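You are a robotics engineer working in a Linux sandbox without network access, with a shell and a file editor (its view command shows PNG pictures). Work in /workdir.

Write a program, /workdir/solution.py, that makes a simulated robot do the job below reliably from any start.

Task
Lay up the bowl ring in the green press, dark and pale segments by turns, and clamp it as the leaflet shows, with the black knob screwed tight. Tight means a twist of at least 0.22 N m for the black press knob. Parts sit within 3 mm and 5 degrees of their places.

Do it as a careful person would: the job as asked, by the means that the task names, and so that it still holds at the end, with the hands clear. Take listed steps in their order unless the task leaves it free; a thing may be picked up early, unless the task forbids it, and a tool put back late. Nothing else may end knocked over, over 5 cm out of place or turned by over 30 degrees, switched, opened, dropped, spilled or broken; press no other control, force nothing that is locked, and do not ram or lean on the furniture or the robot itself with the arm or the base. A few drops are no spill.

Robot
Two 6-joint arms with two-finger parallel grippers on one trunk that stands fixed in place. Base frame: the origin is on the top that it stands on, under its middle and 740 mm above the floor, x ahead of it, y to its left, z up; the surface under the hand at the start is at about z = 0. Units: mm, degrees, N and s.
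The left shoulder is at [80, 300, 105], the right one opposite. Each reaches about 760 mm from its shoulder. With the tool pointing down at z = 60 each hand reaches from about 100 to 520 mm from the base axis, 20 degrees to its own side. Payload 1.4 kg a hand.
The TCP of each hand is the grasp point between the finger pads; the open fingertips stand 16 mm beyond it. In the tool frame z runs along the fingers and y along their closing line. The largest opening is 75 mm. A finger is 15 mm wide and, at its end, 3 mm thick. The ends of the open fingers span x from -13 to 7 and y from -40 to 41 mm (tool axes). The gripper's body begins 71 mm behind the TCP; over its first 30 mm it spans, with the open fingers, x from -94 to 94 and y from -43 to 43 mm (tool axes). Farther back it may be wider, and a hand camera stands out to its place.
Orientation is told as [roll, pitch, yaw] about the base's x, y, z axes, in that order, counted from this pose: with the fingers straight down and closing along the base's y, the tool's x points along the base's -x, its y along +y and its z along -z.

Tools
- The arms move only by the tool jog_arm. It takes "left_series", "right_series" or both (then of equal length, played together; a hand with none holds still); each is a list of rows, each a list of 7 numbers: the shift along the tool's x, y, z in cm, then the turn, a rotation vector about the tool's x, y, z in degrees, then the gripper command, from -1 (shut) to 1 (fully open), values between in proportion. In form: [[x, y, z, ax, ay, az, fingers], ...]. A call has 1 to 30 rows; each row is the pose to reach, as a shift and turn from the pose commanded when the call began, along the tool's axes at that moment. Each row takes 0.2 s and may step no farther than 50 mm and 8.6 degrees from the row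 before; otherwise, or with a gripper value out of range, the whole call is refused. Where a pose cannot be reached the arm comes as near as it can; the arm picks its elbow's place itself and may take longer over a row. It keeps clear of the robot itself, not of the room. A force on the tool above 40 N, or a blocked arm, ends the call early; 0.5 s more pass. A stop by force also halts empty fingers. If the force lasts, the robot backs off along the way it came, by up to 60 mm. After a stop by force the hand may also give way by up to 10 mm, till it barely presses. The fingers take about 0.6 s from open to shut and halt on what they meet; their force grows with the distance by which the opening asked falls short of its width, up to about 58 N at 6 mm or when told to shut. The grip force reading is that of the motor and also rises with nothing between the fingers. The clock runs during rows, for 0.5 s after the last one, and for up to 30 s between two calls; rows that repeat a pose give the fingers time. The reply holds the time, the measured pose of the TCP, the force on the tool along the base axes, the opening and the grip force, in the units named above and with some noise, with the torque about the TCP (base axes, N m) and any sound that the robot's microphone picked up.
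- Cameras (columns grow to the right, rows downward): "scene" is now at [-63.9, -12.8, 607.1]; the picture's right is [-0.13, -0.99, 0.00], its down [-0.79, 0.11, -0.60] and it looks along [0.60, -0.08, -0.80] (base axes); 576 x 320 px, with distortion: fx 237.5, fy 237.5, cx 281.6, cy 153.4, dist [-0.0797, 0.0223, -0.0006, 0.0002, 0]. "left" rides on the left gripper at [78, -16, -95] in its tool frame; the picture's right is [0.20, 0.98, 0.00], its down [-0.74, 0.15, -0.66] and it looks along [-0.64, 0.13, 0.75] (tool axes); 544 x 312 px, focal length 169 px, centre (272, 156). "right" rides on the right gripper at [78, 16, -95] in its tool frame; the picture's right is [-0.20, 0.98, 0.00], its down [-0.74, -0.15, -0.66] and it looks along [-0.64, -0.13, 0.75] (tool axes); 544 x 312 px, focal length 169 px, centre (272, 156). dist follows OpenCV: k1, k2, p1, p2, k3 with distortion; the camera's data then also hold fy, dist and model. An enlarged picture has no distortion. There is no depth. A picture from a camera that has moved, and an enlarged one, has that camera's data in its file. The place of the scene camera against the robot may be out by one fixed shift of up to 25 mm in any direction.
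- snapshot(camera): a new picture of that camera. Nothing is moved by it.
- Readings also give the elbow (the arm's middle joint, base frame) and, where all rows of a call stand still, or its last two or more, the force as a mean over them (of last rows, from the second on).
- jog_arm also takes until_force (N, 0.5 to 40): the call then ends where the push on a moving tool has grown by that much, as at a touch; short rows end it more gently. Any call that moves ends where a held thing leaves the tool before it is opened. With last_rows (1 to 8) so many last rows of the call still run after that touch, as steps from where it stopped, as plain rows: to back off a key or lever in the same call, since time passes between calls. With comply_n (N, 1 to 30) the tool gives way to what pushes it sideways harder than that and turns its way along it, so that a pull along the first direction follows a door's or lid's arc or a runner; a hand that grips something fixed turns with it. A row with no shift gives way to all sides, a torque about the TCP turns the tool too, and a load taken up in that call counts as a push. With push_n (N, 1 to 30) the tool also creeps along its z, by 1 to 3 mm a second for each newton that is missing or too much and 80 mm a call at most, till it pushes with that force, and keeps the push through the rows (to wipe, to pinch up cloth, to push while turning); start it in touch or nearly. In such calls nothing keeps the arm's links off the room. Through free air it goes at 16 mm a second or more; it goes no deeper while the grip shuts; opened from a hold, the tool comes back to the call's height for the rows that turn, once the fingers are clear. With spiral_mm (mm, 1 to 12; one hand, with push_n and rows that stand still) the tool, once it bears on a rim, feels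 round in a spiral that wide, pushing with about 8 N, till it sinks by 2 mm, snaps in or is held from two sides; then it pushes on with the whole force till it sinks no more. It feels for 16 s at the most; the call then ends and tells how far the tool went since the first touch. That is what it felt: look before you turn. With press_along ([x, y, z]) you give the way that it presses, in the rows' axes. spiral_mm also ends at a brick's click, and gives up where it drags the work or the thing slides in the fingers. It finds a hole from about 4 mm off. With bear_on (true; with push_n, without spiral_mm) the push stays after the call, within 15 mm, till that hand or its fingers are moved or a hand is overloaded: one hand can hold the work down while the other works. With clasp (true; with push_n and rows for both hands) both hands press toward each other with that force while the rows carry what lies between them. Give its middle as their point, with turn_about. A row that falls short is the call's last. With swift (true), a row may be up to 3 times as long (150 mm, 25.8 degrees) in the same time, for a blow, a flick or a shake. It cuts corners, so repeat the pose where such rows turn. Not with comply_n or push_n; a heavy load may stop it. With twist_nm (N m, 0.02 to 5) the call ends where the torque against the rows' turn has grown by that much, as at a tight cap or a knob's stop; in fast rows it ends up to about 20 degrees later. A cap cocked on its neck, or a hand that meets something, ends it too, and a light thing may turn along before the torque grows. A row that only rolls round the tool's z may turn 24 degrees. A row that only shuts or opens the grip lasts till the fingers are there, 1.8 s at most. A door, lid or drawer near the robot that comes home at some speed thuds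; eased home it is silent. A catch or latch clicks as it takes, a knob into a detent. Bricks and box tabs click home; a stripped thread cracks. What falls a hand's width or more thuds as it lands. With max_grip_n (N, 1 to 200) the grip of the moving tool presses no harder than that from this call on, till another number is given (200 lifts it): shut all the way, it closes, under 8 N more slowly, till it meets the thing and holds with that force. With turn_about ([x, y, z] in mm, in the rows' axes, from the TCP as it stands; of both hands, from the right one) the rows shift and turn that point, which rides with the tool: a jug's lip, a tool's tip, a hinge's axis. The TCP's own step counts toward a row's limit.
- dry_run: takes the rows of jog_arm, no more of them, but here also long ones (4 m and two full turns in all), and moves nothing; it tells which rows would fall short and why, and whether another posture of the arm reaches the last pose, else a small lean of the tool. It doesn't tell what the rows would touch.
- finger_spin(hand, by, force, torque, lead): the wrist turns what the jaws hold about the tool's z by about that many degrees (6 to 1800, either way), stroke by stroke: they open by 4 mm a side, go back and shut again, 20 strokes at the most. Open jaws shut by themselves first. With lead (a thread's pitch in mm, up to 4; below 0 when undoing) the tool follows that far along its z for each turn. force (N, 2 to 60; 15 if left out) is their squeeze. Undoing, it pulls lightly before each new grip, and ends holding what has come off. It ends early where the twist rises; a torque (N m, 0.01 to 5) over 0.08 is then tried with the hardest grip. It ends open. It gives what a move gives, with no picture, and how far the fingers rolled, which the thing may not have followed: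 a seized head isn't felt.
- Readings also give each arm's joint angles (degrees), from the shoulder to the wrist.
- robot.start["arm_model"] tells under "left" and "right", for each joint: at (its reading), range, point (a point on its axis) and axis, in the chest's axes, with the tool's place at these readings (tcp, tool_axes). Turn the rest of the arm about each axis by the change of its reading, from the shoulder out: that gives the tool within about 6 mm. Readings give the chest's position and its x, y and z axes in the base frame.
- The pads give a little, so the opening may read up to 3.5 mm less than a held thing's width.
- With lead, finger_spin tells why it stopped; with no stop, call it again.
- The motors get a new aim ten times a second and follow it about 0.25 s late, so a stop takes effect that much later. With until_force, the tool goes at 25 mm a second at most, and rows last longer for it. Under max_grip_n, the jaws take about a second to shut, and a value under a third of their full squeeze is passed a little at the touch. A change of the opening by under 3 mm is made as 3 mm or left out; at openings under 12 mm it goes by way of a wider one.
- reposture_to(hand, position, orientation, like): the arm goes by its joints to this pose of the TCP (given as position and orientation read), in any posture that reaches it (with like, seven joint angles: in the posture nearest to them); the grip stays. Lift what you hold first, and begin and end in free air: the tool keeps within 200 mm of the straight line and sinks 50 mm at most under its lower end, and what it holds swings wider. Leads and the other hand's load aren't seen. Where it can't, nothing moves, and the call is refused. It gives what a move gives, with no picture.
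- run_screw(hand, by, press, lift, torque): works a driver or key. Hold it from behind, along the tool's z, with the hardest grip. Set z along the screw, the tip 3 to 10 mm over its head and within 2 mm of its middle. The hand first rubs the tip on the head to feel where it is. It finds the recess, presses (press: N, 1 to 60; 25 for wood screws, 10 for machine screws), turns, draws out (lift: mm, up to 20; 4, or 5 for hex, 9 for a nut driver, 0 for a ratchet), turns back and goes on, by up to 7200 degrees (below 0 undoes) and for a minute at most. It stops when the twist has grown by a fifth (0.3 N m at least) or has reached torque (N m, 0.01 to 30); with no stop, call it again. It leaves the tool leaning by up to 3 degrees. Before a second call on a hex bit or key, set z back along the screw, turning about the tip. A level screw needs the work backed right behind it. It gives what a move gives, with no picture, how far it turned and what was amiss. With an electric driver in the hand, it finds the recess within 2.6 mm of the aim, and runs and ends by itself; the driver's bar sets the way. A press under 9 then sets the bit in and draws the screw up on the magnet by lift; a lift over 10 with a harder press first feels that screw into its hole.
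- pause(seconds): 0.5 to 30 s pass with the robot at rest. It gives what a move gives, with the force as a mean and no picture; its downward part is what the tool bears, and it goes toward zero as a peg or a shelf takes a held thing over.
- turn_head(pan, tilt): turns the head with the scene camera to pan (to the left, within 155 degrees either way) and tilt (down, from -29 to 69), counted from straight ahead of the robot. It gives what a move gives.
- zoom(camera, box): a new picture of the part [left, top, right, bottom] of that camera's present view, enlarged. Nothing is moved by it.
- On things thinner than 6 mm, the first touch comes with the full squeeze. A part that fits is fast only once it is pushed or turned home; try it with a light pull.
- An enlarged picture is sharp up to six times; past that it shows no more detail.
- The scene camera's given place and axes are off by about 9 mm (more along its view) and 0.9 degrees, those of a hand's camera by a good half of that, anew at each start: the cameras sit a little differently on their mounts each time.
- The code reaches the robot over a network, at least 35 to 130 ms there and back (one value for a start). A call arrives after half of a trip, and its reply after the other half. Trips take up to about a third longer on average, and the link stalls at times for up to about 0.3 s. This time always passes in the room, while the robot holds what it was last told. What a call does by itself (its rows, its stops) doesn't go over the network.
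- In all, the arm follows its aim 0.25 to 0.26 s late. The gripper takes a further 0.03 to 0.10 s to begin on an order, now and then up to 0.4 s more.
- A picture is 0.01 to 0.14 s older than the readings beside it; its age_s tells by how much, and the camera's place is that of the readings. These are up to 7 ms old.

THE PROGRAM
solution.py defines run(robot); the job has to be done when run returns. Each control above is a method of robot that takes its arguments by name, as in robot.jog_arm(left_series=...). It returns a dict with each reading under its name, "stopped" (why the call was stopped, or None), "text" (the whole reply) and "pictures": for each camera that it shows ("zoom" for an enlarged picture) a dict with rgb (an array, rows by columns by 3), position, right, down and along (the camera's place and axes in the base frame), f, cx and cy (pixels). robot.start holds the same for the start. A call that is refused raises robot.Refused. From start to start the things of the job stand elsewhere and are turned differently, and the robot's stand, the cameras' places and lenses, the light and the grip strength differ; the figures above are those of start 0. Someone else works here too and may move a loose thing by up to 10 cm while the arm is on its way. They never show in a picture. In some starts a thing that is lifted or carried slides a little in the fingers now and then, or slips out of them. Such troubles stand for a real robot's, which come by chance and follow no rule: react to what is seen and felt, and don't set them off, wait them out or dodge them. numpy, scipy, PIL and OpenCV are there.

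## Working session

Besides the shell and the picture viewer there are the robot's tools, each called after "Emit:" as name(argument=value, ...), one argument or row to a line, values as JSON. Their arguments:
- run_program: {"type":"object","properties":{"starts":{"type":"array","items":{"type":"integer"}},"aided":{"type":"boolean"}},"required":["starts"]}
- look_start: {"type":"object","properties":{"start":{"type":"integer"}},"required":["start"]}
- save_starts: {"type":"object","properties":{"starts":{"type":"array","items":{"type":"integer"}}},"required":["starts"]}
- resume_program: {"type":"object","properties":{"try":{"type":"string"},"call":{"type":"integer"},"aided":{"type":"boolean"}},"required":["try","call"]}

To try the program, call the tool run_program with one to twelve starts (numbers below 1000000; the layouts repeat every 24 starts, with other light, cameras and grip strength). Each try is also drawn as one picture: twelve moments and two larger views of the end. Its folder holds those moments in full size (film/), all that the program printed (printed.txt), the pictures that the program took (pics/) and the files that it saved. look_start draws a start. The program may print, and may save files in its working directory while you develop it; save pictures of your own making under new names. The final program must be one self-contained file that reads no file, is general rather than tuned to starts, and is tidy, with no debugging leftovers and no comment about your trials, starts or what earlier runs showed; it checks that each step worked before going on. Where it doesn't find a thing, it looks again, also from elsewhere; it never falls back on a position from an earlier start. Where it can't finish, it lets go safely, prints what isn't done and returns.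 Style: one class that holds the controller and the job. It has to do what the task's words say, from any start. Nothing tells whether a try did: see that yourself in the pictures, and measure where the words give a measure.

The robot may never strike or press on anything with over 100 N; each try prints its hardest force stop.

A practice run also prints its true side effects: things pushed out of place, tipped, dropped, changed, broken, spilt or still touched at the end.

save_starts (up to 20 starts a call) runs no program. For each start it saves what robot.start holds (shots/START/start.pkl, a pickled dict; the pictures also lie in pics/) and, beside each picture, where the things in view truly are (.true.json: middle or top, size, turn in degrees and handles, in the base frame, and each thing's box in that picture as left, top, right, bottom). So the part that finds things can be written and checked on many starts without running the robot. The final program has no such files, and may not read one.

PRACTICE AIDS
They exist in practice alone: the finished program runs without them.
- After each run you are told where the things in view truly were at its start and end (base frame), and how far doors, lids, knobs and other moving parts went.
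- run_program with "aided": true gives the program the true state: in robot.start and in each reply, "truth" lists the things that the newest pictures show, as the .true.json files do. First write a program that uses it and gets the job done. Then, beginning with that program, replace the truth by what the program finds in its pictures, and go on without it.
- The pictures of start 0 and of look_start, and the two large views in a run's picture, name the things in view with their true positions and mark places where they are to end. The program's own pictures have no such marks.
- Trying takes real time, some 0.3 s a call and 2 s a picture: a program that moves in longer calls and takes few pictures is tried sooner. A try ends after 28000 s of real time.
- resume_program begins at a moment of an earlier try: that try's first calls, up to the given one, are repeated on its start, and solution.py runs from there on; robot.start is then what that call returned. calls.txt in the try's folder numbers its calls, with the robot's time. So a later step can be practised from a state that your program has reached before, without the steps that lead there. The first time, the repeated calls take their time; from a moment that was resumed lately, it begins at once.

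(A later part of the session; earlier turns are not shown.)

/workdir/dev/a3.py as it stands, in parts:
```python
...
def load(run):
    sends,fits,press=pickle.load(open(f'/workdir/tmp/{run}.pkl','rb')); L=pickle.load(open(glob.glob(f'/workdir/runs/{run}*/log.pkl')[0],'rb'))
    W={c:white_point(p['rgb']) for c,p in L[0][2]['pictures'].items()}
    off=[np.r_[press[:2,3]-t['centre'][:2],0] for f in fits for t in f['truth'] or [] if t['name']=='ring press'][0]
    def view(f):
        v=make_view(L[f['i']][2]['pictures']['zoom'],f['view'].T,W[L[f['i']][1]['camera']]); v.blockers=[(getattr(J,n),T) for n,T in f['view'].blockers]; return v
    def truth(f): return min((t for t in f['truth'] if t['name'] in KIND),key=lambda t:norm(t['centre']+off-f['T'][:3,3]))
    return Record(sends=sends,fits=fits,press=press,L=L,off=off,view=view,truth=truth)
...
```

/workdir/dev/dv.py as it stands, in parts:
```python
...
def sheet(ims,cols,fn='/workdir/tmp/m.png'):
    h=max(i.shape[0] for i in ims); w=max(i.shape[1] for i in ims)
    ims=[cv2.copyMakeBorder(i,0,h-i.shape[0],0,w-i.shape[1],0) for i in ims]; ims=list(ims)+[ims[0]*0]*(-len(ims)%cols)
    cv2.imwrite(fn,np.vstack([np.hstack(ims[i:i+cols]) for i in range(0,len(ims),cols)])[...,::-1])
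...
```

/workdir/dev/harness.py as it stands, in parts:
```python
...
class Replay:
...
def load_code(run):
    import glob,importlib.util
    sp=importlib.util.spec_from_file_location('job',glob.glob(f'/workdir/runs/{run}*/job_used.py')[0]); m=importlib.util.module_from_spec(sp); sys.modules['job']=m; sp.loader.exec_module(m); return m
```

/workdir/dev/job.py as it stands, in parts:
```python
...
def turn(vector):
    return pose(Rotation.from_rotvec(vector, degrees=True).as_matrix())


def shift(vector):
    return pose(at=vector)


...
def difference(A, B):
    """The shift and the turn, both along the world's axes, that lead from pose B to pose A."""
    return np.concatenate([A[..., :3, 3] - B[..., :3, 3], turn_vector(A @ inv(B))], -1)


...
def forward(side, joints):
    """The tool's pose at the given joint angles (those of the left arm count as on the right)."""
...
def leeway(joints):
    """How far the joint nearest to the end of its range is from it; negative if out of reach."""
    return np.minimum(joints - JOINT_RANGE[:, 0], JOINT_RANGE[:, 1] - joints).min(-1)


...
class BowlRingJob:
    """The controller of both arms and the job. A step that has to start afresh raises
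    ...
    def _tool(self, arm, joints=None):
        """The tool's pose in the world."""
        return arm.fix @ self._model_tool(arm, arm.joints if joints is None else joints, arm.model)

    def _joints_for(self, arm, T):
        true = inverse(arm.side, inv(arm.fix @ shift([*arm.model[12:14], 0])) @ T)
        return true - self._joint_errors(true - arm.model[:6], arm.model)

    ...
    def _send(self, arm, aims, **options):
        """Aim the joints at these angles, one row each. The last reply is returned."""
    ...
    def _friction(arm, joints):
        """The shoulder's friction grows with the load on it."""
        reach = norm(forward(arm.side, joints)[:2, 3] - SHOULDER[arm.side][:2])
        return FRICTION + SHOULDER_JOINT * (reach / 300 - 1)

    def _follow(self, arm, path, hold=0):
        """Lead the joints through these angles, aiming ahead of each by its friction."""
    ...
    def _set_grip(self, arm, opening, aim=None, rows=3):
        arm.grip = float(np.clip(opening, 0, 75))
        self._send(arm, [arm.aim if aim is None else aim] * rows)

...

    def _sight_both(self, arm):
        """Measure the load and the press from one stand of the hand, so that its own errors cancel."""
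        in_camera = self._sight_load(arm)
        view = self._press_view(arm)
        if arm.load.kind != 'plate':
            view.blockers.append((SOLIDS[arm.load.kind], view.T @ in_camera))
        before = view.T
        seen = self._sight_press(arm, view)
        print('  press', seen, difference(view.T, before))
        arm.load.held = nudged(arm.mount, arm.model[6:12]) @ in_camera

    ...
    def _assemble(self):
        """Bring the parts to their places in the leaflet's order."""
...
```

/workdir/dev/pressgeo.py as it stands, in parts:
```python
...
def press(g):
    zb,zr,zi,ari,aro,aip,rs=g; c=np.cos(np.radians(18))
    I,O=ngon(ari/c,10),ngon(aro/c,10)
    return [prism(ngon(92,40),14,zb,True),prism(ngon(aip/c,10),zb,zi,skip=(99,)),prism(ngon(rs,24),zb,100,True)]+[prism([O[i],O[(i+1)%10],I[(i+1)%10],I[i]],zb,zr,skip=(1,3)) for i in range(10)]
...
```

View /workdir/runs/014_start4/film.png

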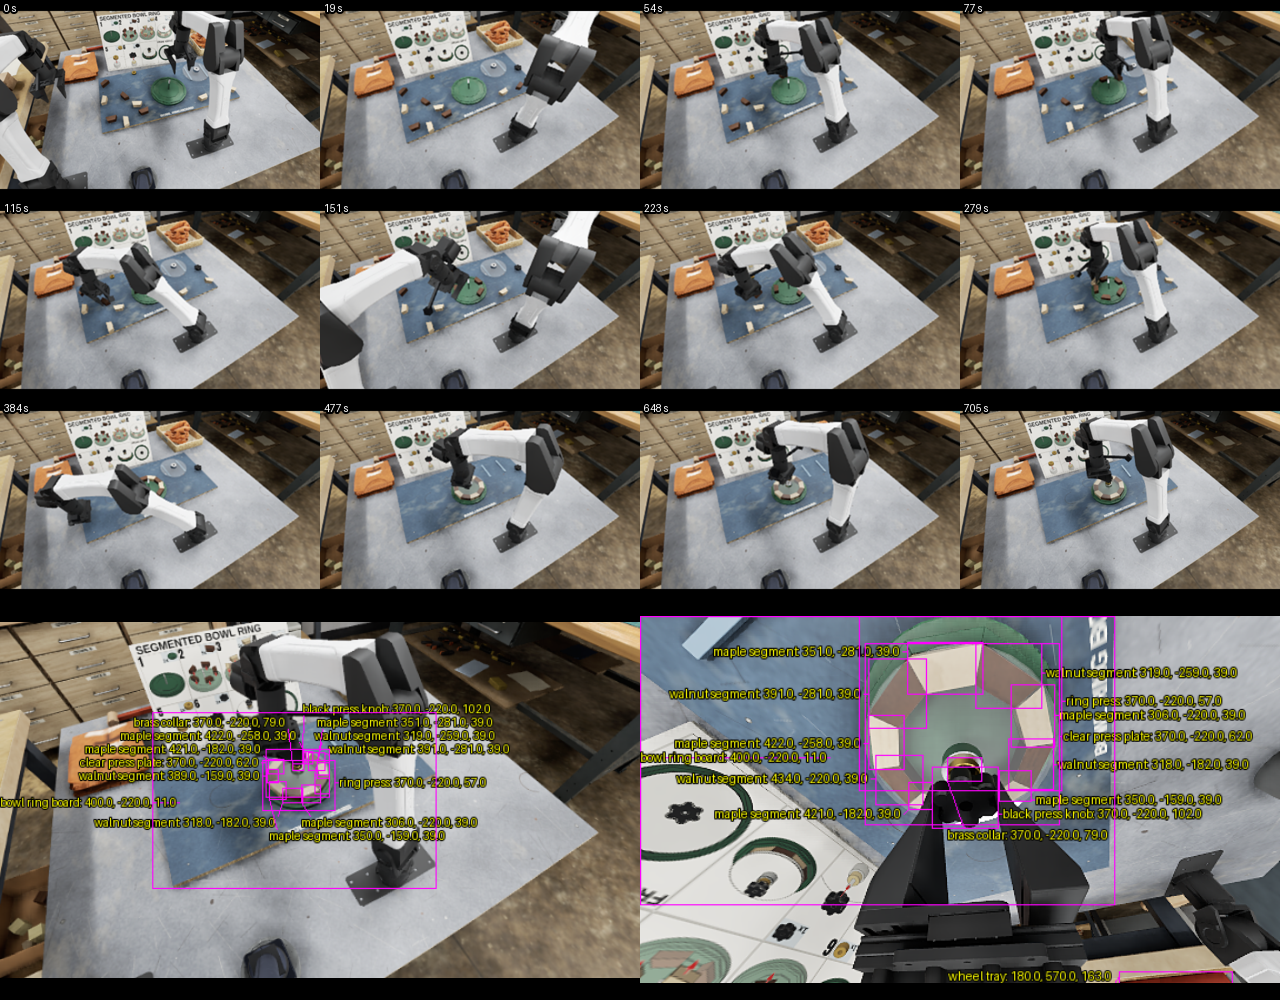

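```bash
cd /workdir && for s in 0 4 12; do echo == $s; grep -E "^(plate|collar|knob)|^    (glide|settled|lean|spiral|lowered|leaned) |went since" runs/014_start$s/out.txt | cut -c1-150; done; cat dev/a3.py dev/r1.py; python3 - <<'E'
import pickle
L=pickle.load(open('/workdir/runs/014_start4/log.pkl','rb'))
for i in range(476,len(L)):
    n,k,r=L[i]
    tr=[t for t in r.get('truth',[]) if 'knob' in t['name']]
    print(i,n,r.get('right_position'),r.get('right_ft_force'),tr and (tr[0].get('middle'),tr[0].get('size'),{k:v for k,v in tr[0].items() if k not in('name','middle','size','box')}))
E
```

```text
== 0
plate right [ 458. -414.   33.] direct 0.1 0 440.8
    glide [-3.   1.1  1.6  0.1  1.2 -0.2] [  20.    9.   94.   78.   86. -102.]
    settled [-1.2 -0.8  3.  -0.2 -0.3 -0.1] [  20.    8.   95.   77.   87. -102.]
    lean [-1.6 -0.6  0.1 -0.4  0.2 -0.1] [  20.    9.   95.   77.   87. -102.]
the right tool went since the first touch: [-0.2, 0.6, 0.0]
    spiral [-1.4 -0.7 -0.3 -1.  -0.1  0.1] [  20.    8.   95.   77.   88. -102.]
plate right [ 455. -410.   33.] direct 0.1 0 494.5
    glide [-1.7  0.6  1.7  0.   0.9 -0.3] [ 20.  10.  93.  78.  86. -94.]
    settled [-0.4  0.9  3.3  0.1 -0.3 -0.1] [ 20.   9.  94.  77.  86. -94.]
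    lean [ -0.5   1.2 -10.6  -0.6   2.2  -0.1] [ 20.  12.  94.  77.  86. -94.]
    lowered [  0.5   1.2 -44.9   0.6  -1.   -0.2] [ 20.   9. 105.  65.  86. -94.]
    leaned [  0.2   0.8 -49.5   0.3  -0.4  -0.1] [ 20.  10. 105.  65.  86. -94.]
collar right [ 515. -101.   19.] direct 0.3 0 524.8
    glide [-1.7 -0.   2.7  0.1  0.3 -0.4] [  20.    8.   98.   75.   87. -107.]
    settled [-0.2  0.2  4.   0.2 -0.2  0. ] [  20.    7.   98.   75.   87. -107.]
    lean [-0.7  0.5 -9.1 -0.5  2.2 -0. ] [  20.   10.   98.   75.   87. -107.]
    lowered [ -0.4   0.9 -22.2   0.4  -0.3   0. ] [  20.    8.  103.   69.   87. -107.]
    leaned [ -0.7   0.5 -23.    0.4  -0.1  -0. ] [  20.    8.  104.   69.   87. -107.]
knob right [ 398. -557.   28.] direct 0.0 1 561.0
    glide [-1.5  1.2  3.7 -0.   0.5 -0.1] [ 18.  16.  87.  77.  87. -41.]
    settled [ 0.  -0.1  3.1 -0.3  0.2  0.1] [ 18.  16.  87.  77.  87. -41.]
    lean [-0.2  0.4  1.  -0.6  0.7  0.2] [ 18.  17.  87.  77.  87. -41.]
the right tool went since the first touch: [-0.1, 0.4, -0.1]
    spiral [ 0.1  1.2  0.5 -2.1 -0.1  0.1] [ 19.  17.  87.  76.  89. -40.]
== 4
plate right [ 472. -428.   33.] direct 0.1 0 435.4
    glide [-1.  -0.8  1.4 -0.   0.6 -0.2] [ 20.  10.  93.  78.  88. -96.]
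    settled [-0.2 -0.2  4.3  0.1 -0.3  0.1] [ 20.   9.  94.  78.  88. -96.]
    lean [ -0.1  -0.1 -10.6  -0.9   2.2   0.1] [ 20.  12.  94.  78.  88. -96.]
    lowered [  0.6   0.3 -47.7   0.4  -0.9   0.1] [ 20.  10. 105.  65.  88. -96.]
    leaned [  0.7   0.5 -48.5   0.4  -0.7   0.1] [ 20.  10. 105.  65.  88. -96.]
collar right [564. -78.  21.] direct 1.4 18 465.8
    glide [-2.  -1.2  3.8 -0.1  0.3 -0.1] [  28.   -0.  110.   66.  104. -109.]
    settled [ 0.1  0.1  4.3  0.1 -0.1  0.2] [  28.   -0.  110.   65.  104. -109.]
    lean [ 2.3 -1.8  1.3 -1.   0.   0.1] [  28.    1.  110.   65.  105. -109.]
collar right [419. -87.  21.] direct 0.4 0 512.7
    glide [-1.5  2.5  4.5 -0.  -0.   0. ] [ 21.   9.  95.  77.  89. -98.]
    settled [ 0.1  0.1  4.4 -1.1 -0.4 -0. ] [ 21.   9.  95.  77.  90. -97.]
    lean [ 0.1 -0.   1.3 -1.4  0.3 -0. ] [ 21.  10.  95.  77.  90. -97.]
the right tool went since the first touch: [-0.1, 0.4, 0.2]
    spiral [ 0.4 -0.1  0.9 -2.8 -1.3 -0.2] [ 22.   9.  96.  75.  92. -96.]
collar right [403. -85.  22.] direct 0.4 0 559.5
    glide [-1.1  1.3  4.3  0.3  0.3 -0.2] [ 21.   9.  95.  77.  89. -97.]
    settled [ 0.8 -0.   4.5 -0.5 -0.3 -0.5] [ 22.  10.  95.  77.  90. -97.]
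    lean [ 1.1  0.3  1.4 -1.   0.7 -0.4] [ 22.  11.  94.  78.  90. -97.]
the right tool went since the first touch: [0.0, 0.2, 0.0]
    spiral [ 1.7 -0.4  0.5 -2.5 -1.3 -0.6] [ 23.  10.  96.  75.  92. -96.]
collar right [401. -89.  22.] direct 0.4 0 610.1
    glide [-1.   1.2  2.9  0.1  0.2 -0.3] [  22.    9.   96.   77.   89. -101.]
    settled [-0.2  0.2  4.  -0.4 -0.2 -0.1] [  22.    9.   96.   77.   90. -101.]
    lean [ 0.1 -0.7  0.9 -0.8  0.5 -0.2] [  22.    9.   95.   77.   90. -101.]
the right tool went since the first touch: [0.0, 0.4, 0.0]
    spiral [ 0.3 -0.2  0.6 -2.1 -1.3 -0.4] [  23.    8.   97.   75.   92. -100.]
collar right [404. -88.  22.] direct 0.4 0 660.9
    glide [-1.9 -0.2  3.8  0.1  0.3 -0.2] [ 22.   9.  95.  77.  90. -93.]
    settled [-0.1  0.3  4.   0.2 -0.2 -0.2] [ 22.   9.  95.  76.  90. -93.]
    lean [-0.5  0.6 -7.2 -0.6  1.8 -0.2] [ 22.  11.  95.  76.  90. -93.]
    lowered [ -0.3   0.5 -21.9   0.3  -0.3  -0.3] [ 22.   9. 101.  70.  90. -93.]
    leaned [ -0.4   0.2 -22.4   0.2  -0.2  -0.3] [ 22.   9. 101.  70.  90. -93.]
knob right [ 404. -556.   26.] direct 0.1 0 683.9
    glide [-1.2  0.7  5.2  0.2  0.1  0.1] [ 19.  15.  87.  78.  87. -54.]
    settled [ 0.1  0.1  3.1 -0.7  0.1  0.4] [ 19.  16.  87.  77.  88. -54.]
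    lean [ 0.1  1.  -8.  -1.2  2.   0.2] [ 19.  18.  87.  77.  88. -54.]
== 12
plate right [ 415. -407.   33.] direct 0.1 0 413.7
    glide [-1.2 -0.   2.7 -0.   0.6 -0. ] [ 26.  -2. 105.  74.  87. -78.]
    settled [-2.1  2.4  3.5  0.3  0.5  0.3] [ 27.  -2. 105.  74.  87. -78.]
    lean [-2.3  2.8  0.8 -0.2  1.8  0.3] [ 27.  -1. 104.  74.  87. -78.]
plate right [ 412. -404.   34.] direct 0.1 0 468.5
    glide [-1.3  0.5  2.6 -0.   0.7 -0.1] [ 26.  -1. 104.  73.  87. -66.]
    settled [-0.2  0.2  3.9 -0.4 -0.1  0.1] [ 26.  -1. 104.  73.  88. -66.]
    lean [-0.9 -0.3 -8.9 -1.6  2.7  0.1] [ 26.   2. 104.  73.  88. -66.]
    lowered [  0.2   0.6 -46.5   0.3  -1.    0. ] [ 26.  -1. 115.  60.  88. -66.]
    leaned [ -0.3  -0.5 -48.9  -0.2  -0.4   0. ] [ 26.  -0. 115.  60.  88. -66.]
collar right [ 478. -231.   20.] direct 0.3 1 497.9
    glide [-1.2  1.3  4.6  0.1  0.2 -0.3] [ 27.  -5. 109.  72.  88. -92.]
    settled [-0.  -0.2  3.6 -0.4  0.1 -0.2] [ 27.  -5. 109.  72.  88. -92.]
    lean [-0.8 -0.3 -7.7 -1.6  2.4 -0.1] [ 27.  -3. 109.  72.  88. -92.]
    lowered [ -0.6   0.2 -24.3   0.1  -0.8   0.1] [ 27.  -6. 116.  64.  88. -92.]
    leaned [ -0.5  -0.1 -25.7  -0.1  -0.7   0.1] [ 27.  -6. 116.  64.  88. -92.]
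from dv import *
import glob
def load(run):
    sends,fits,press=pickle.load(open(f'/workdir/tmp/{run}.pkl','rb')); L=pickle.load(open(glob.glob(f'/workdir/runs/{run}*/log.pkl')[0],'rb'))
    W={c:white_point(p['rgb']) for c,p in L[0][2]['pictures'].items()}
    off=[np.r_[press[:2,3]-t['centre'][:2],0] for f in fits for t in f['truth'] or [] if t['name']=='ring press'][0]
    def view(f):
        v=make_view(L[f['i']][2]['pictures']['zoom'],f['view'].T,W[L[f['i']][1]['camera']]); v.blockers=[(getattr(J,n),T) for n,T in f['view'].blockers]; return v
    def truth(f): return min((t for t in f['truth'] if t['name'] in KIND),key=lambda t:norm(t['centre']+off-f['T'][:3,3]))
    return Record(sends=sends,fits=fits,press=press,L=L,off=off,view=view,truth=truth)
if __name__=='__main__':
  D=load(sys.argv[1]); ims=[]
  for f in D.fits:
    if f['by']=='_review':
        t=D.truth(f); T=f['T']; e=T[:3,3]-D.off-t['centre']; v=D.view(f); ray=unit(T[:3,3]-v.T[:3,3])
        if abs(e@ray)>2.5 or t['tilt']>2:
            if len(ims)<24: ims.append(crop(v,SEGMENT,T,200,f"{f['i']} z{t['centre'][2]:.0f} t{t['tilt']} ray{e@ray:.1f} {f['support']:.2f}"))
  sheet(ims,6)
  E=[]
  for f in D.fits:
    if f['by']=='take': t=D.truth(f); print(f['i'],f['kind'][0],(f['T'][:3,3]-D.off-t['centre']).round(),t['tilt'],end='; ')
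# replay a run with its own code; keep sends and fits
from harness import *
import io,contextlib,glob,os
run=sys.argv[1]; J=load_code(run); R=Replay(run); sends=[]; fits=[]
c=glob.glob(f'/workdir/runs/{run}*/cfg.json')
j=J.BowlRingJob(R); os_=j._send
def send(arm,aims,**o):
    q0,a0=arm.joints.copy(),arm.aim.copy()
    try: return os_(arm,aims,**o)
    finally: sends.append(dict(side=arm.side,q0=q0,a0=a0,aims=np.array(aims),q=arm.joints.copy(),by=[sys._getframe(i).f_code.co_name for i in (1,2,3)],load=arm.load and arm.load.kind,t=R.t,i=R.i,o=o))
j._send=send
def keep(by,view,solid,guess,f):
    fits.append(dict(by=by,view=J.Record(T=view.T,f=view.f,centre=view.centre,size=view.size,blockers=[(n,b[1]) for b in view.blockers for n in ('FINGER','BOARD','PRESS','SEGMENT','COLLAR','KNOB','PLATE') if getattr(J,n) is b[0]]),solid=solid,T=f.T,guess=guess,support=f.support,i=R.i,truth=R.truth))
of=J.fit_pose
def fp(view,solid,guess,*a,**k):
    f=of(view,solid,guess,*a,**k); by=sys._getframe(1).f_code.co_name
    if by in('_sight_load','_confirm','_review','_fit_press','_seated'): keep(by,view,[n for n in ('PRESS','PRESS_BASE','BOARD','SEGMENT','COLLAR','KNOB','PLATE') if getattr(J,n) is solid][0],guess,f)
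    return f
J.fit_pose=fp
ot=j._take
def take(plan):
    fits.append(dict(by='take',T=plan.part.T,i=R.i,truth=R.truth,kind=plan.part.kind)); return ot(plan)
j._take=take
try:
    with contextlib.redirect_stdout(io.StringIO()): j.do()
except (Done,Exception) as e: print('end',repr(e))
pickle.dump((sends,fits,j.press),open(f'/workdir/tmp/{run}.pkl','wb')); print(len(sends),len(fits))
476 jog_arm [389.2, -552.0, 34.0] [0.9, -1.1, 0.8] (None, [44.0, 40.0, 22.0], {'centre': [392.0, -549.0, 25.0], 'yaw': -92.0, 'tilt': 0, 'foot_top_z': [14.0, 36.0]})
477 jog_arm [389.3, -551.8, 34.0] [1.9, -0.6, 0.6] (None, [44.0, 40.0, 22.0], {'centre': [392.0, -550.0, 25.0], 'yaw': -92.0, 'tilt': 0, 'foot_top_z': [14.0, 36.0]})
478 jog_arm [388.7, -551.3, 60.1] [0.2, 0.1, -2.4] (None, [44.0, 40.0, 22.0], {'centre': [392.0, -550.0, 51.0], 'yaw': -92.0, 'tilt': 0, 'foot_top_z': [40.0, 62.0]})
479 jog_arm [362.9, -224.2, 138.4] [-0.4, -0.7, 0.4] (None, [44.0, 40.0, 22.0], {'centre': [365.0, -221.0, 131.0], 'yaw': -45.0, 'tilt': 0, 'foot_top_z': [120.0, 142.0]})
480 zoom None None (None, [44.0, 40.0, 22.0], {'centre': [365.0, -221.0, 131.0], 'yaw': -45.0, 'tilt': 0, 'foot_top_z': [120.0, 142.0]})
481 zoom None None (None, [44.0, 40.0, 22.0], {'centre': [365.0, -221.0, 131.0], 'yaw': -45.0, 'tilt': 0, 'foot_top_z': [120.0, 142.0]})
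482 jog_arm [366.4, -223.4, 122.6] [0.2, 0.3, 0.7] (None, [44.0, 40.0, 22.0], {'centre': [368.0, -220.0, 116.0], 'yaw': -45.0, 'tilt': 0, 'foot_top_z': [104.0, 127.0]})
483 jog_arm [366.7, -223.0, 122.1] [-0.2, -0.2, 0.2] (None, [44.0, 40.0, 22.0], {'centre': [369.0, -220.0, 114.0], 'yaw': -45.0, 'tilt': 0, 'foot_top_z': [103.0, 126.0]})
484 jog_arm [367.8, -223.1, 121.8] [0.3, 1.0, -0.4] (None, [44.0, 40.0, 22.0], {'centre': [370.0, -221.0, 114.0], 'yaw': -45.0, 'tilt': 0, 'foot_top_z': [103.0, 125.0]})
485 jog_arm [366.6, -224.2, 119.6] [0.0, -0.8, -1.2] (None, [44.0, 40.0, 22.0], {'centre': [368.0, -222.0, 112.0], 'yaw': -45.0, 'tilt': 1, 'foot_top_z': [101.0, 123.0]})
486 jog_arm [367.8, -223.6, 119.6] [0.3, 0.4, -0.3] (None, [44.0, 40.0, 22.0], {'centre': [370.0, -221.0, 112.0], 'yaw': -45.0, 'tilt': 0, 'foot_top_z': [101.0, 123.0]})
487 jog_arm [367.6, -223.8, 120.5] [-0.4, 0.1, 0.3] (None, [44.0, 40.0, 22.0], {'centre': [370.0, -221.0, 113.0], 'yaw': -45.0, 'tilt': 0, 'foot_top_z': [102.0, 124.0]})
488 jog_arm [368.2, -222.6, 109.6] [-3.9, 0.2, -1.8] (None, [44.0, 40.0, 22.0], {'centre': [370.0, -220.0, 102.0], 'yaw': -45.0, 'tilt': 0, 'foot_top_z': [91.0, 113.0]})
```

```bash
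cd /workdir && cat dev/dv.py && cat > dev/r2.py <<'E'
# replay a run with its own code; keep the job state at each _sight_both of plate/collar/knob, with views
from harness import *
import io,contextlib,glob,os,copy
run=sys.argv[1]; J=load_code(run); R=Replay(run); out=[]
import re
st=sorted(glob.glob(f'/workdir/runs/{run}*/state_plate_*.pkl'),key=lambda f:int(re.findall(r'(\d+)\.pkl',f)[0]))[-0]
n=int(re.findall(r'(\d+)\.pkl',st)[0]); j=J.BowlRingJob.__new__(J.BowlRingJob); j.__dict__.update(pickle.load(open(st,'rb'))); j.robot=R; R.i=n
osb=j._sight_both
def sb(arm):
    before=copy.deepcopy({k:v for k,v in vars(j).items() if k not in('robot','_sight_both')}); i=R.i
    osb(arm); out.append(dict(i=i,before=before,side=arm.side,kind=arm.load.kind,tool=j._tool(arm),held=arm.load.held,press=j.press,truth=R.truth))
j._sight_both=sb
try:
    with contextlib.redirect_stdout(io.StringIO()): j._assemble()
except (Done,Exception) as e: print('end',repr(e))
pickle.dump(out,open(f'/workdir/tmp/both_{run}.pkl','wb'))
for o in out:
    t=[t for t in o['truth'] if o['kind'] in t['name']][0]; p=[t for t in o['truth'] if t['name']=='ring press'][0]
    est=(o['tool']@o['held'])[:3,3]-o['press'][:3,3]; tr=np.array(t['centre'])-[*p['centre'][:2],0]
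    print(o['i'],o['kind'],est,tr,'err',est-tr,'cam x',o['tool'][:2,0])
E
cd dev; for s in 0 4 12; do OMP_NUM_THREADS=1 python3 r2.py 014_start$s; done
```

```text
"""dev drawing + dataset helpers"""
import sys,pickle,time; sys.path.insert(0,'/workdir/dev')
import numpy as np, cv2
import job as J
from job import *
np.set_printoptions(precision=2,suppress=True,linewidth=200)
def rgb_of(v): return v.rgb.astype(np.uint8)
def draw(v,solid,T,img=None,sc=1,col=(255,0,255)):
    if img is None: img=cv2.resize(rgb_of(v),None,fx=sc,fy=sc,interpolation=cv2.INTER_CUBIC)
    idx,_=visible_edges(v,solid,T)
    for x in (project(v,moved(T,solid.points[idx]))+.5)*sc-.5: cv2.circle(img,(int(round(x[0]*16)),int(round(x[1]*16))),10,col,-1,cv2.LINE_AA,4)
    return img
def crop(v,solid,T,size=200,text=''):
    c=project(v,T[None,:3,3])[0]; r=solid.radius*1.35*v.f/norm(T[:3,3]-v.T[:3,3]); k=size/2/r
    img=cv2.warpAffine(rgb_of(v),np.array([[k,0,size/2-k*c[0]],[0,k,size/2-k*c[1]]]),(size,size),flags=cv2.INTER_CUBIC)
    idx,_=visible_edges(v,solid,T)
    for x in (project(v,moved(T,solid.points[idx]))-c)*k+size/2: cv2.circle(img,(int(round(x[0]*16)),int(round(x[1]*16))),9,(255,0,255),-1,cv2.LINE_AA,4)
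    cv2.putText(img,text,(2,11),0,.38,(0,0,0),3); cv2.putText(img,text,(2,11),0,.38,(255,255,0),1); return img
def sheet(ims,cols,fn='/workdir/tmp/m.png'):
    h=max(i.shape[0] for i in ims); w=max(i.shape[1] for i in ims)
    ims=[cv2.copyMakeBorder(i,0,h-i.shape[0],0,w-i.shape[1],0) for i in ims]; ims=list(ims)+[ims[0]*0]*(-len(ims)%cols)
    cv2.imwrite(fn,np.vstack([np.hstack(ims[i:i+cols]) for i in range(0,len(ims),cols)])[...,::-1])
KIND={'walnut segment':'dark','maple segment':'pale','clear press plate':'plate','brass collar':'collar','black press knob':'knob'}
def data007(starts=(2,8,10,22,9,12,13,16)):
    for s in starts:
        L=pickle.load(open(f'/workdir/runs/007_start{s}/log.pkl','rb')); W={c:white_point(p['rgb']) for c,p in L[0][2]['pictures'].items()}; op={}
        for nm,k,r,t in L:
            for h in('left','right'):
                if h+'_opening' in r: op[h]=r[h+'_opening']
            if nm=='zoom':
                p=r['pictures']['zoom']; v=make_view(p,camera_pose(p),W[k['camera']]); v.cam=k['camera']; v.s=s; v.tag=t; v.truth=r.get('truth'); v.free=np.ones(v.size[::-1],np.uint8)
                if v.cam!='scene':
                    import kin
                    Xc=inv(kin.Tread(L[0][2],v.cam))@camera_pose(L[0][2]['pictures'][v.cam]); v.tool=v.T@inv(Xc)
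                    v.blockers=[(FINGER,v.tool@f) for f in finger_poses(op[v.cam])]
                    v.free=1-cv2.dilate(silhouette(v,v.blockers),np.ones((31,31),np.uint8))
                yield v
end RuntimeError('knob')
334 plate [ -7.    3.9 125.5] [ -7.   3. 125.] err [0.  0.9 0.5] cam x [ 0.5 -0.8]
365 plate [ -6.3   2.8 127.5] [ -6.   2. 127.] err [-0.3  0.8  0.5] cam x [ 0.4 -0.9]
393 collar [ -4.5  -1.2 123.4] [ -4.  -1. 122.] err [-0.5 -0.2  1.4] cam x [ 0.6 -0.8]
418 knob [ -3.2   3.1 131.2] [ -5.   3. 130.] err [1.8 0.1 1.2] cam x [-0.5 -0.9]
end RuntimeError('knob')
315 plate [ -7.3   1.9 125.2] [ -7.   1. 125.] err [-0.3  0.9  0.2] cam x [ 0.5 -0.9]
341 collar [ -3.1   3.4 127.2] [ -1.  -1. 126.] err [-2.1  4.4  1.2] cam x [ 0.7 -0.6]
368 collar [ -4.4   3.1 121.1] [ -4.   3. 120.] err [-0.4  0.1  1.1] cam x [ 0.5 -0.9]
396 collar [ -4.7  -1.1 121.7] [ -5.  -1. 120.] err [ 0.3 -0.1  1.7] cam x [ 0.5 -0.9]
427 collar [ -2.8   0.5 120.3] [ -3.   1. 119.] err [ 0.2 -0.5  1.3] cam x [ 0.6 -0.8]
458 collar [ -5.6  -1.6 121.3] [ -6.  -1. 120.] err [ 0.4 -0.6  1.3] cam x [ 0.5 -0.9]
479 knob [ -5.1  -0.5 132.1] [ -5.  -1. 131.] err [-0.1  0.5  1.1] cam x [-0.3 -1. ]
end Done('405 jog_arm')
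303 plate [ -4.7   1.  127.5] [ -4.   1. 126.] err [-0.7 -0.   1.5] cam x [ 0.3 -1. ]
341 plate [ -3.8   1.7 130.1] [ -3.   1. 129.] err [-0.8  0.7  1.1] cam x [ 0.1 -1. ]
363 collar [ -4.    2.4 123.8] [ -4.   2. 123.] err [-0.   0.4  0.8] cam x [ 0.5 -0.9]
```

```bash
cd /workdir && python3 - <<'E'
import pickle,numpy as np
L=pickle.load(open('/workdir/runs/014_start4/log.pkl','rb'))
for i in [348,349,350,376,377,378,407,408,409,462,463,464,465,466]:
    n,k,r=L[i]
    tr=[t for t in r.get('truth',[]) if 'collar' in t['name']]
    print(i,n,r.get('t'),r.get('right_position'),r.get('right_joint angles'),r.get('right_ft_force'),r.get('right_mean force'),r.get('right_opening'),tr and (tr[0].get('centre'),tr[0]['tilt']),np.round(k['right_series'][-1],2))
E
cat > dev/v1.py <<'E'
from dv import *
import glob
ims=[]
for run,idx in (('014_start4',(0,1,2,6)),('014_start0',(3,)),('014_start12',(0,))):
    O=pickle.load(open(f'/workdir/tmp/both_{run}.pkl','rb')); L=pickle.load(open(glob.glob(f'/workdir/runs/{run}*/log.pkl')[0],'rb'))
    for k in idx:
        o=O[k]; ims.append(L[o['i']+2][2]['pictures']['zoom']['rgb'])
        if k in (2,6): ims.append(L[o['i']+1][2]['pictures']['zoom']['rgb'])
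sheet(ims,2)
E
cd dev; python3 v1.py
```

```text
348 jog_arm 482.7 [367.5, -224.5, 120.9] [28.4, -0.2, 0.0, 109.6, 65.1, 103.8, -109.4] [0.9, 0.9, 1.0] None 24.8 ([372.0, -224.0, 107.0], 2) [ 0.05 -0.1  -0.01  0.26  0.11  0.05 -1.  ]
349 jog_arm 483.6 [369.6, -226.0, 117.8] [28.4, 0.7, 0.0, 109.6, 64.8, 104.7, -109.4] [-4.1, 0.1, 5.8] None 24.8 ([374.0, -226.0, 105.0], 2) [-0.42  0.03  1.54 -3.06 -1.06 -0.79 -1.  ]
350 jog_arm 498.6 [364.4, -219.6, 111.2] [33.1, -2.0, 0.0, 116.4, 57.7, 110.7, -104.5] [0.2, 0.4, -1.2] [0.49, -0.22, 8.77] 24.8 ([370.0, -221.0, 100.0], 15) [ 0.  0.  0. -0. -0.  0. -1.]
376 jog_arm 528.5 [371.2, -227.6, 123.3] [21.2, 9.4, 0.0, 94.9, 76.8, 90.4, -97.5] [-1.2, -0.1, -0.2] None 24.5 ([370.0, -222.0, 108.0], 1) [-0.03  0.05 -0.08  0.01  0.17 -0.05 -1.  ]
377 jog_arm 529.4 [371.5, -227.6, 120.2] [21.1, 10.1, 0.0, 94.8, 77.0, 90.5, -97.5] [-4.5, -0.2, 4.5] None 24.5 ([370.0, -222.0, 105.0], 1) [ 0.08 -0.06  1.61 -3.16 -0.32  0.12 -1.  ]
378 jog_arm 546.6 [371.2, -227.2, 119.8] [22.2, 9.3, 0.0, 96.2, 75.4, 92.3, -96.2] [-3.7, -0.5, 9.0] [-1.31, 0.36, 9.41] 24.5 ([370.0, -222.0, 106.0], 2) [ 0. -0.  0. -0. -0.  0. -1.]
407 jog_arm 578.8 [370.0, -224.1, 123.0] [21.7, 9.5, 0.0, 94.7, 77.0, 90.2, -96.9] [0.1, -0.2, -0.3] None 24.5 ([371.0, -222.0, 108.0], 1) [ 0.01  0.15 -0.01 -0.33 -0.01  0.16 -1.  ]
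408 jog_arm 579.8 [370.6, -223.6, 120.0] [21.8, 10.7, 0.0, 94.1, 77.5, 90.3, -96.8] [-3.9, -1.1, 5.2] None 24.5 ([371.0, -222.0, 105.0], 1) [ 0.04 -0.23  1.64 -2.81 -0.37  0.02 -1.  ]
409 jog_arm 596.9 [370.5, -223.9, 118.9] [22.9, 9.5, 0.0, 96.1, 75.5, 92.4, -95.5] [-0.5, 0.5, 10.7] [-0.98, 0.37, 9.36] 24.5 ([372.0, -222.0, 105.0], 0) [-0.  0.  0. -0.  0. -0. -1.]
462 jog_arm 672.5 [369.0, -224.0, 123.0] [21.6, 9.2, 0.0, 95.1, 76.1, 89.8, -93.2] [0.7, 0.5, -0.1] None 24.5 ([370.0, -220.0, 107.0], 0) [-0.02  0.17 -0.11 -0.62  0.6   0.49 -1.  ]
463 jog_arm 673.4 [369.3, -223.5, 111.9] [21.6, 11.3, 0.0, 95.1, 76.1, 89.7, -93.2] [-1.4, -0.6, 1.0] None 24.5 ([370.0, -220.0, 96.0], 2) [ 0.04 -0.25  1.57 -2.65 -0.03  0.   -1.  ]
464 jog_arm 674.8 [368.7, -223.9, 97.1] [21.6, 9.4, 0.0, 100.7, 70.1, 89.7, -93.1] [2.5, 0.7, 5.1] None 24.5 ([370.0, -220.0, 81.0], 0) [-0.03  0.03  1.28  4.09  0.18 -0.05 -1.  ]
465 jog_arm 675.7 [368.6, -224.2, 96.6] [21.6, 9.5, 0.0, 100.8, 70.1, 89.7, -93.1] [-4.5, -1.2, 3.0] None 24.5 ([370.0, -220.0, 81.0], 0) [ 0.02  0.02  0.73 -2.87 -0.15  0.09 -1.  ]
466 jog_arm 676.5 [368.7, -224.3, 97.0] [21.6, 9.4, 0.0, 100.7, 70.2, 89.8, -93.2] [-0.3, 1.2, -0.1] None 24.5 ([370.0, -220.0, 81.0], 0) [ 0.02  0.02 -0.97  1.85  0.13 -0.   -1.  ]
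```

View /workdir/tmp/m.png

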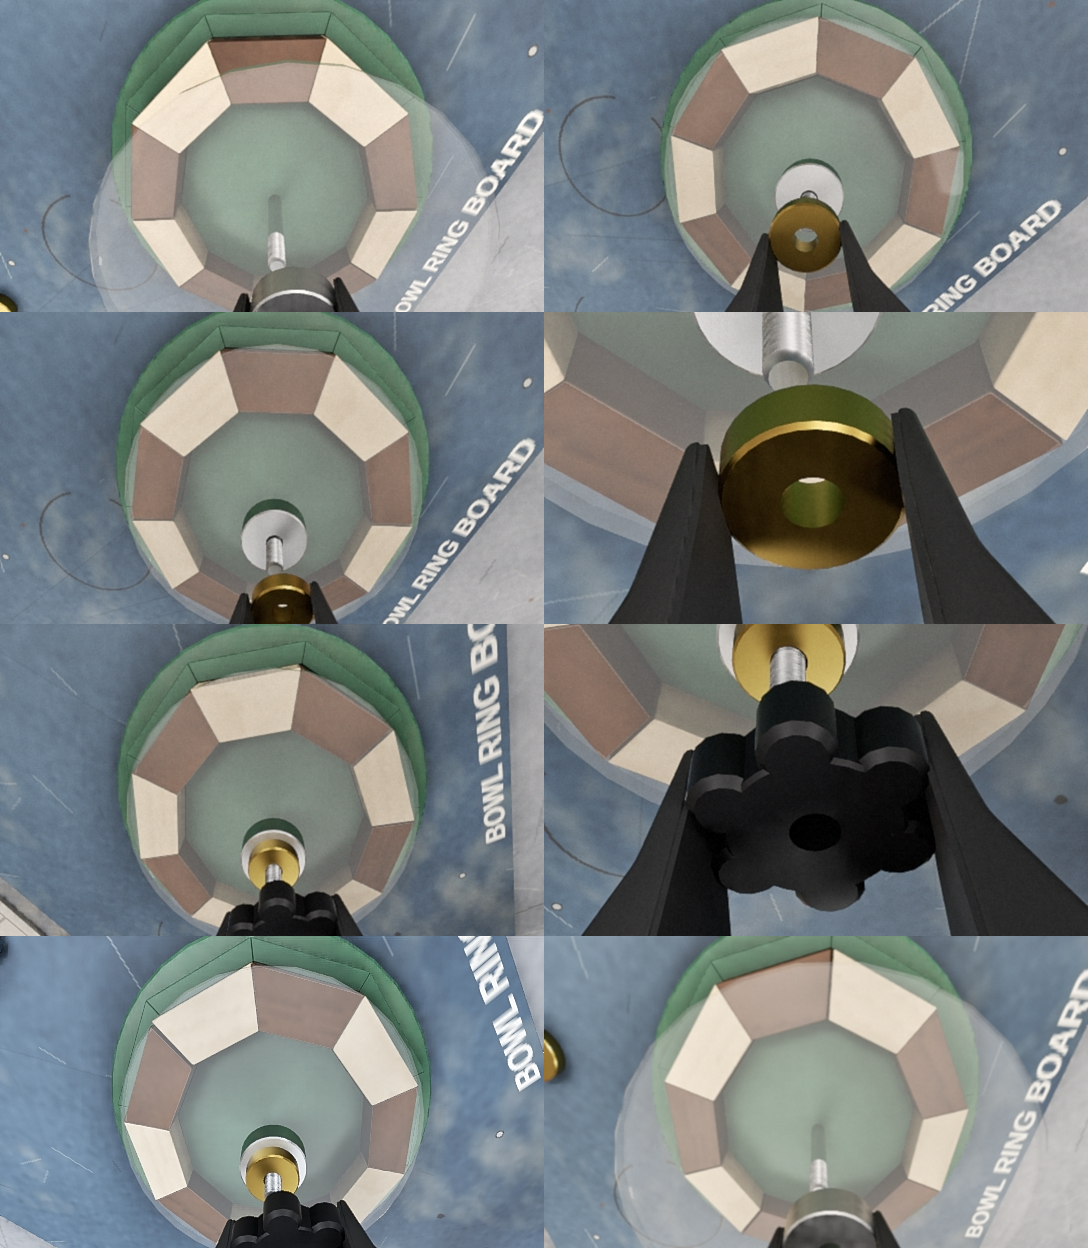

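```bash
cd /workdir && cat > dev/e1.py <<'E'
arm=j.main; load=arm.load
def tr():
    t=[t for t in R.truth if 'knob' in t['name']]; p=[t for t in R.truth if t['name']=='ring press']
    return (t[0]['centre'],t[0]['yaw'],t[0]['tilt']) if t else None,(p[0]['centre'][:2],p[0]['yaw']) if p else None
def rep(label,r):
    print(label,'t',r['t'],'q',arm.joints,'F',r[arm.side+'_ft_force'],'M',r[arm.side+'_wrist_torque'],'op',arm.opening,'z',round((j._tool(arm)@held)[2,3],1),tr(),r['stopped'])
held=load.held
axis=j.press[:3,3]*[1,1,0]
def tools(z):
    return np.array([shift(axis+z*Z)@turn(-a*Z)@inv(held) for a in np.arange(0,360,7.5)])
rep('start',R.pause(seconds=0.5))
z=(j._tool(arm)@held)[2,3]
for stroke in range(14):
    Q=j._joints_for(arm,tools(z-2)); Q=Q[np.argsort(Q[:,5])]; Q=Q[leeway(Q)>2]
    if stroke==0: print(Q[[0,len(Q)//2,-1]])
    path=Q[Q[:,5]>arm.joints[5]+2]
    for part in (path[:len(path)//2],path[len(path)//2:]):
        aims,reached,way=[],arm.joints,np.zeros(6)
        for q in part:
            mv=abs(q-reached)>0.25; way,reached=np.where(mv,np.sign(q-reached),way),np.where(mv,q,reached)
            aims.append(reached+j._friction(arm,reached)*way-SAG)
        rows=[arm.aim]
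        for aim in aims:
            step=difference(forward(arm.side,aim),forward(arm.side,rows[-1])); count=int(max(norm(step[:3])/42,norm(step[3:])/8.2))+1
            rows+=list(np.linspace(rows[-1],aim,count+1)[1:])
        try: r=j._send(arm,rows[1:],twist_nm=0.35)
        except InterruptedError as e: r=R.log[-1][2]; rep('stop',r); print(r['text']); raise RuntimeError('stopped')
        rep(f'stroke {stroke}',r)
    z=(j._tool(arm)@held)[2,3]
    j._send(arm,[arm.joints]); j._set_grip(arm,66,arm.joints); rep('open',R.log[-1][2])
    Q=j._joints_for(arm,tools(z)); Q=Q[np.argsort(-Q[:,5])]; Q=Q[(Q[:,5]<arm.joints[5]-2)][:24]
    j._follow(arm,Q,hold=1); rep('back',R.log[-1][2]); print('   ',difference(j._tool(arm),j._tool(arm,Q[-1])))
    j._set_grip(arm,0,arm.joints,rows=4); rep('shut',R.log[-1][2])
E
echo '{"state":"/workdir/runs/014_start4/state_onknob_488.pkl","code":"/workdir/dev/e1.py"}' > dev/cfg.json; tail -3 runs/014_start4/calls.txt
```

```text
486 703.0 s jog_arm
487 704.1 s jog_arm
488 705.1 s jog_arm
```

Emit:
resume_program(
  try="014_start4",
  call=488,
  aided=true,
)

```text
start 4: the program ran to its end; ended at 894 s after 74 calls; force stops 0; side effects: ring knob is still touched; picture: runs/015_start4/film.png
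truly, at the start (base frame, mm): walnut segment middle [280.0, 80.0, 25.0], turned -90.0 degrees; maple segment middle [251.0, 18.0, 25.0], turned -2.0 degrees; walnut segment middle [280.0, -70.0, 25.0], turned -82.0 degrees; maple segment middle [395.0, 103.0, 25.0], turned -14.0 degrees; walnut segment middle [392.0, 5.0, 25.0], turned -149.0 degrees; maple segment middle [328.0, -46.0, 25.0], turned -104.0 degrees; walnut segment middle [509.0, 95.0, 25.0], turned 129.0 degrees; maple segment middle [275.0, -370.0, 25.0], turned -82.0 degrees; walnut segment middle [272.0, -471.0, 25.0], turned -63.0 degrees; maple segment middle [282.0, -542.0, 25.0], turned -129.0 degrees; clear press plate middle [460.0, -420.0, 33.0], turned -90.0 degrees; brass collar middle [551.0, -74.0, 19.0], turned -38.0 degrees; black press knob middle [392.0, -549.0, 25.0], turned -92.0 degrees; ring press middle [370.0, -220.0, 57.0], turned -90.0 degrees; bowl ring board middle [400.0, -220.0, 11.0], turned -90.0 degrees; truck chassis middle [410.0, 550.0, 149.0], turned 92.0 degrees
truly, at the end (base frame, mm): walnut segment middle [391.0, -281.0, 39.0], turned -162.0 degrees; maple segment middle [421.0, -182.0, 39.0], turned -54.0 degrees; maple segment middle [306.0, -220.0, 39.0], turned 90.0 degrees; walnut segment middle [319.0, -259.0, 39.0], turned 127.0 degrees; maple segment middle [422.0, -258.0, 39.0], turned -126.0 degrees; walnut segment middle [318.0, -182.0, 39.0], turned 54.0 degrees; maple segment middle [350.0, -159.0, 39.0], turned 18.0 degrees; walnut segment middle [389.0, -159.0, 39.0], turned -17.0 degrees; maple segment middle [351.0, -281.0, 39.0], turned 163.0 degrees; clear press plate middle [370.0, -220.0, 62.0], turned -60.0 degrees; brass collar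 middle [370.0, -220.0, 79.0], turned -28.0 degrees; black press knob middle [370.0, -220.0, 95.0], turned -88.0 degrees; ring press middle [370.0, -220.0, 57.0], turned -90.0 degrees; bowl ring board middle [400.0, -220.0, 11.0], turned -90.0 degrees; truck chassis middle [410.0, 550.0, 167.0], turned 91.0 degrees; truck chassis middle [410.0, 550.0, 149.0], turned 92.0 degrees
```

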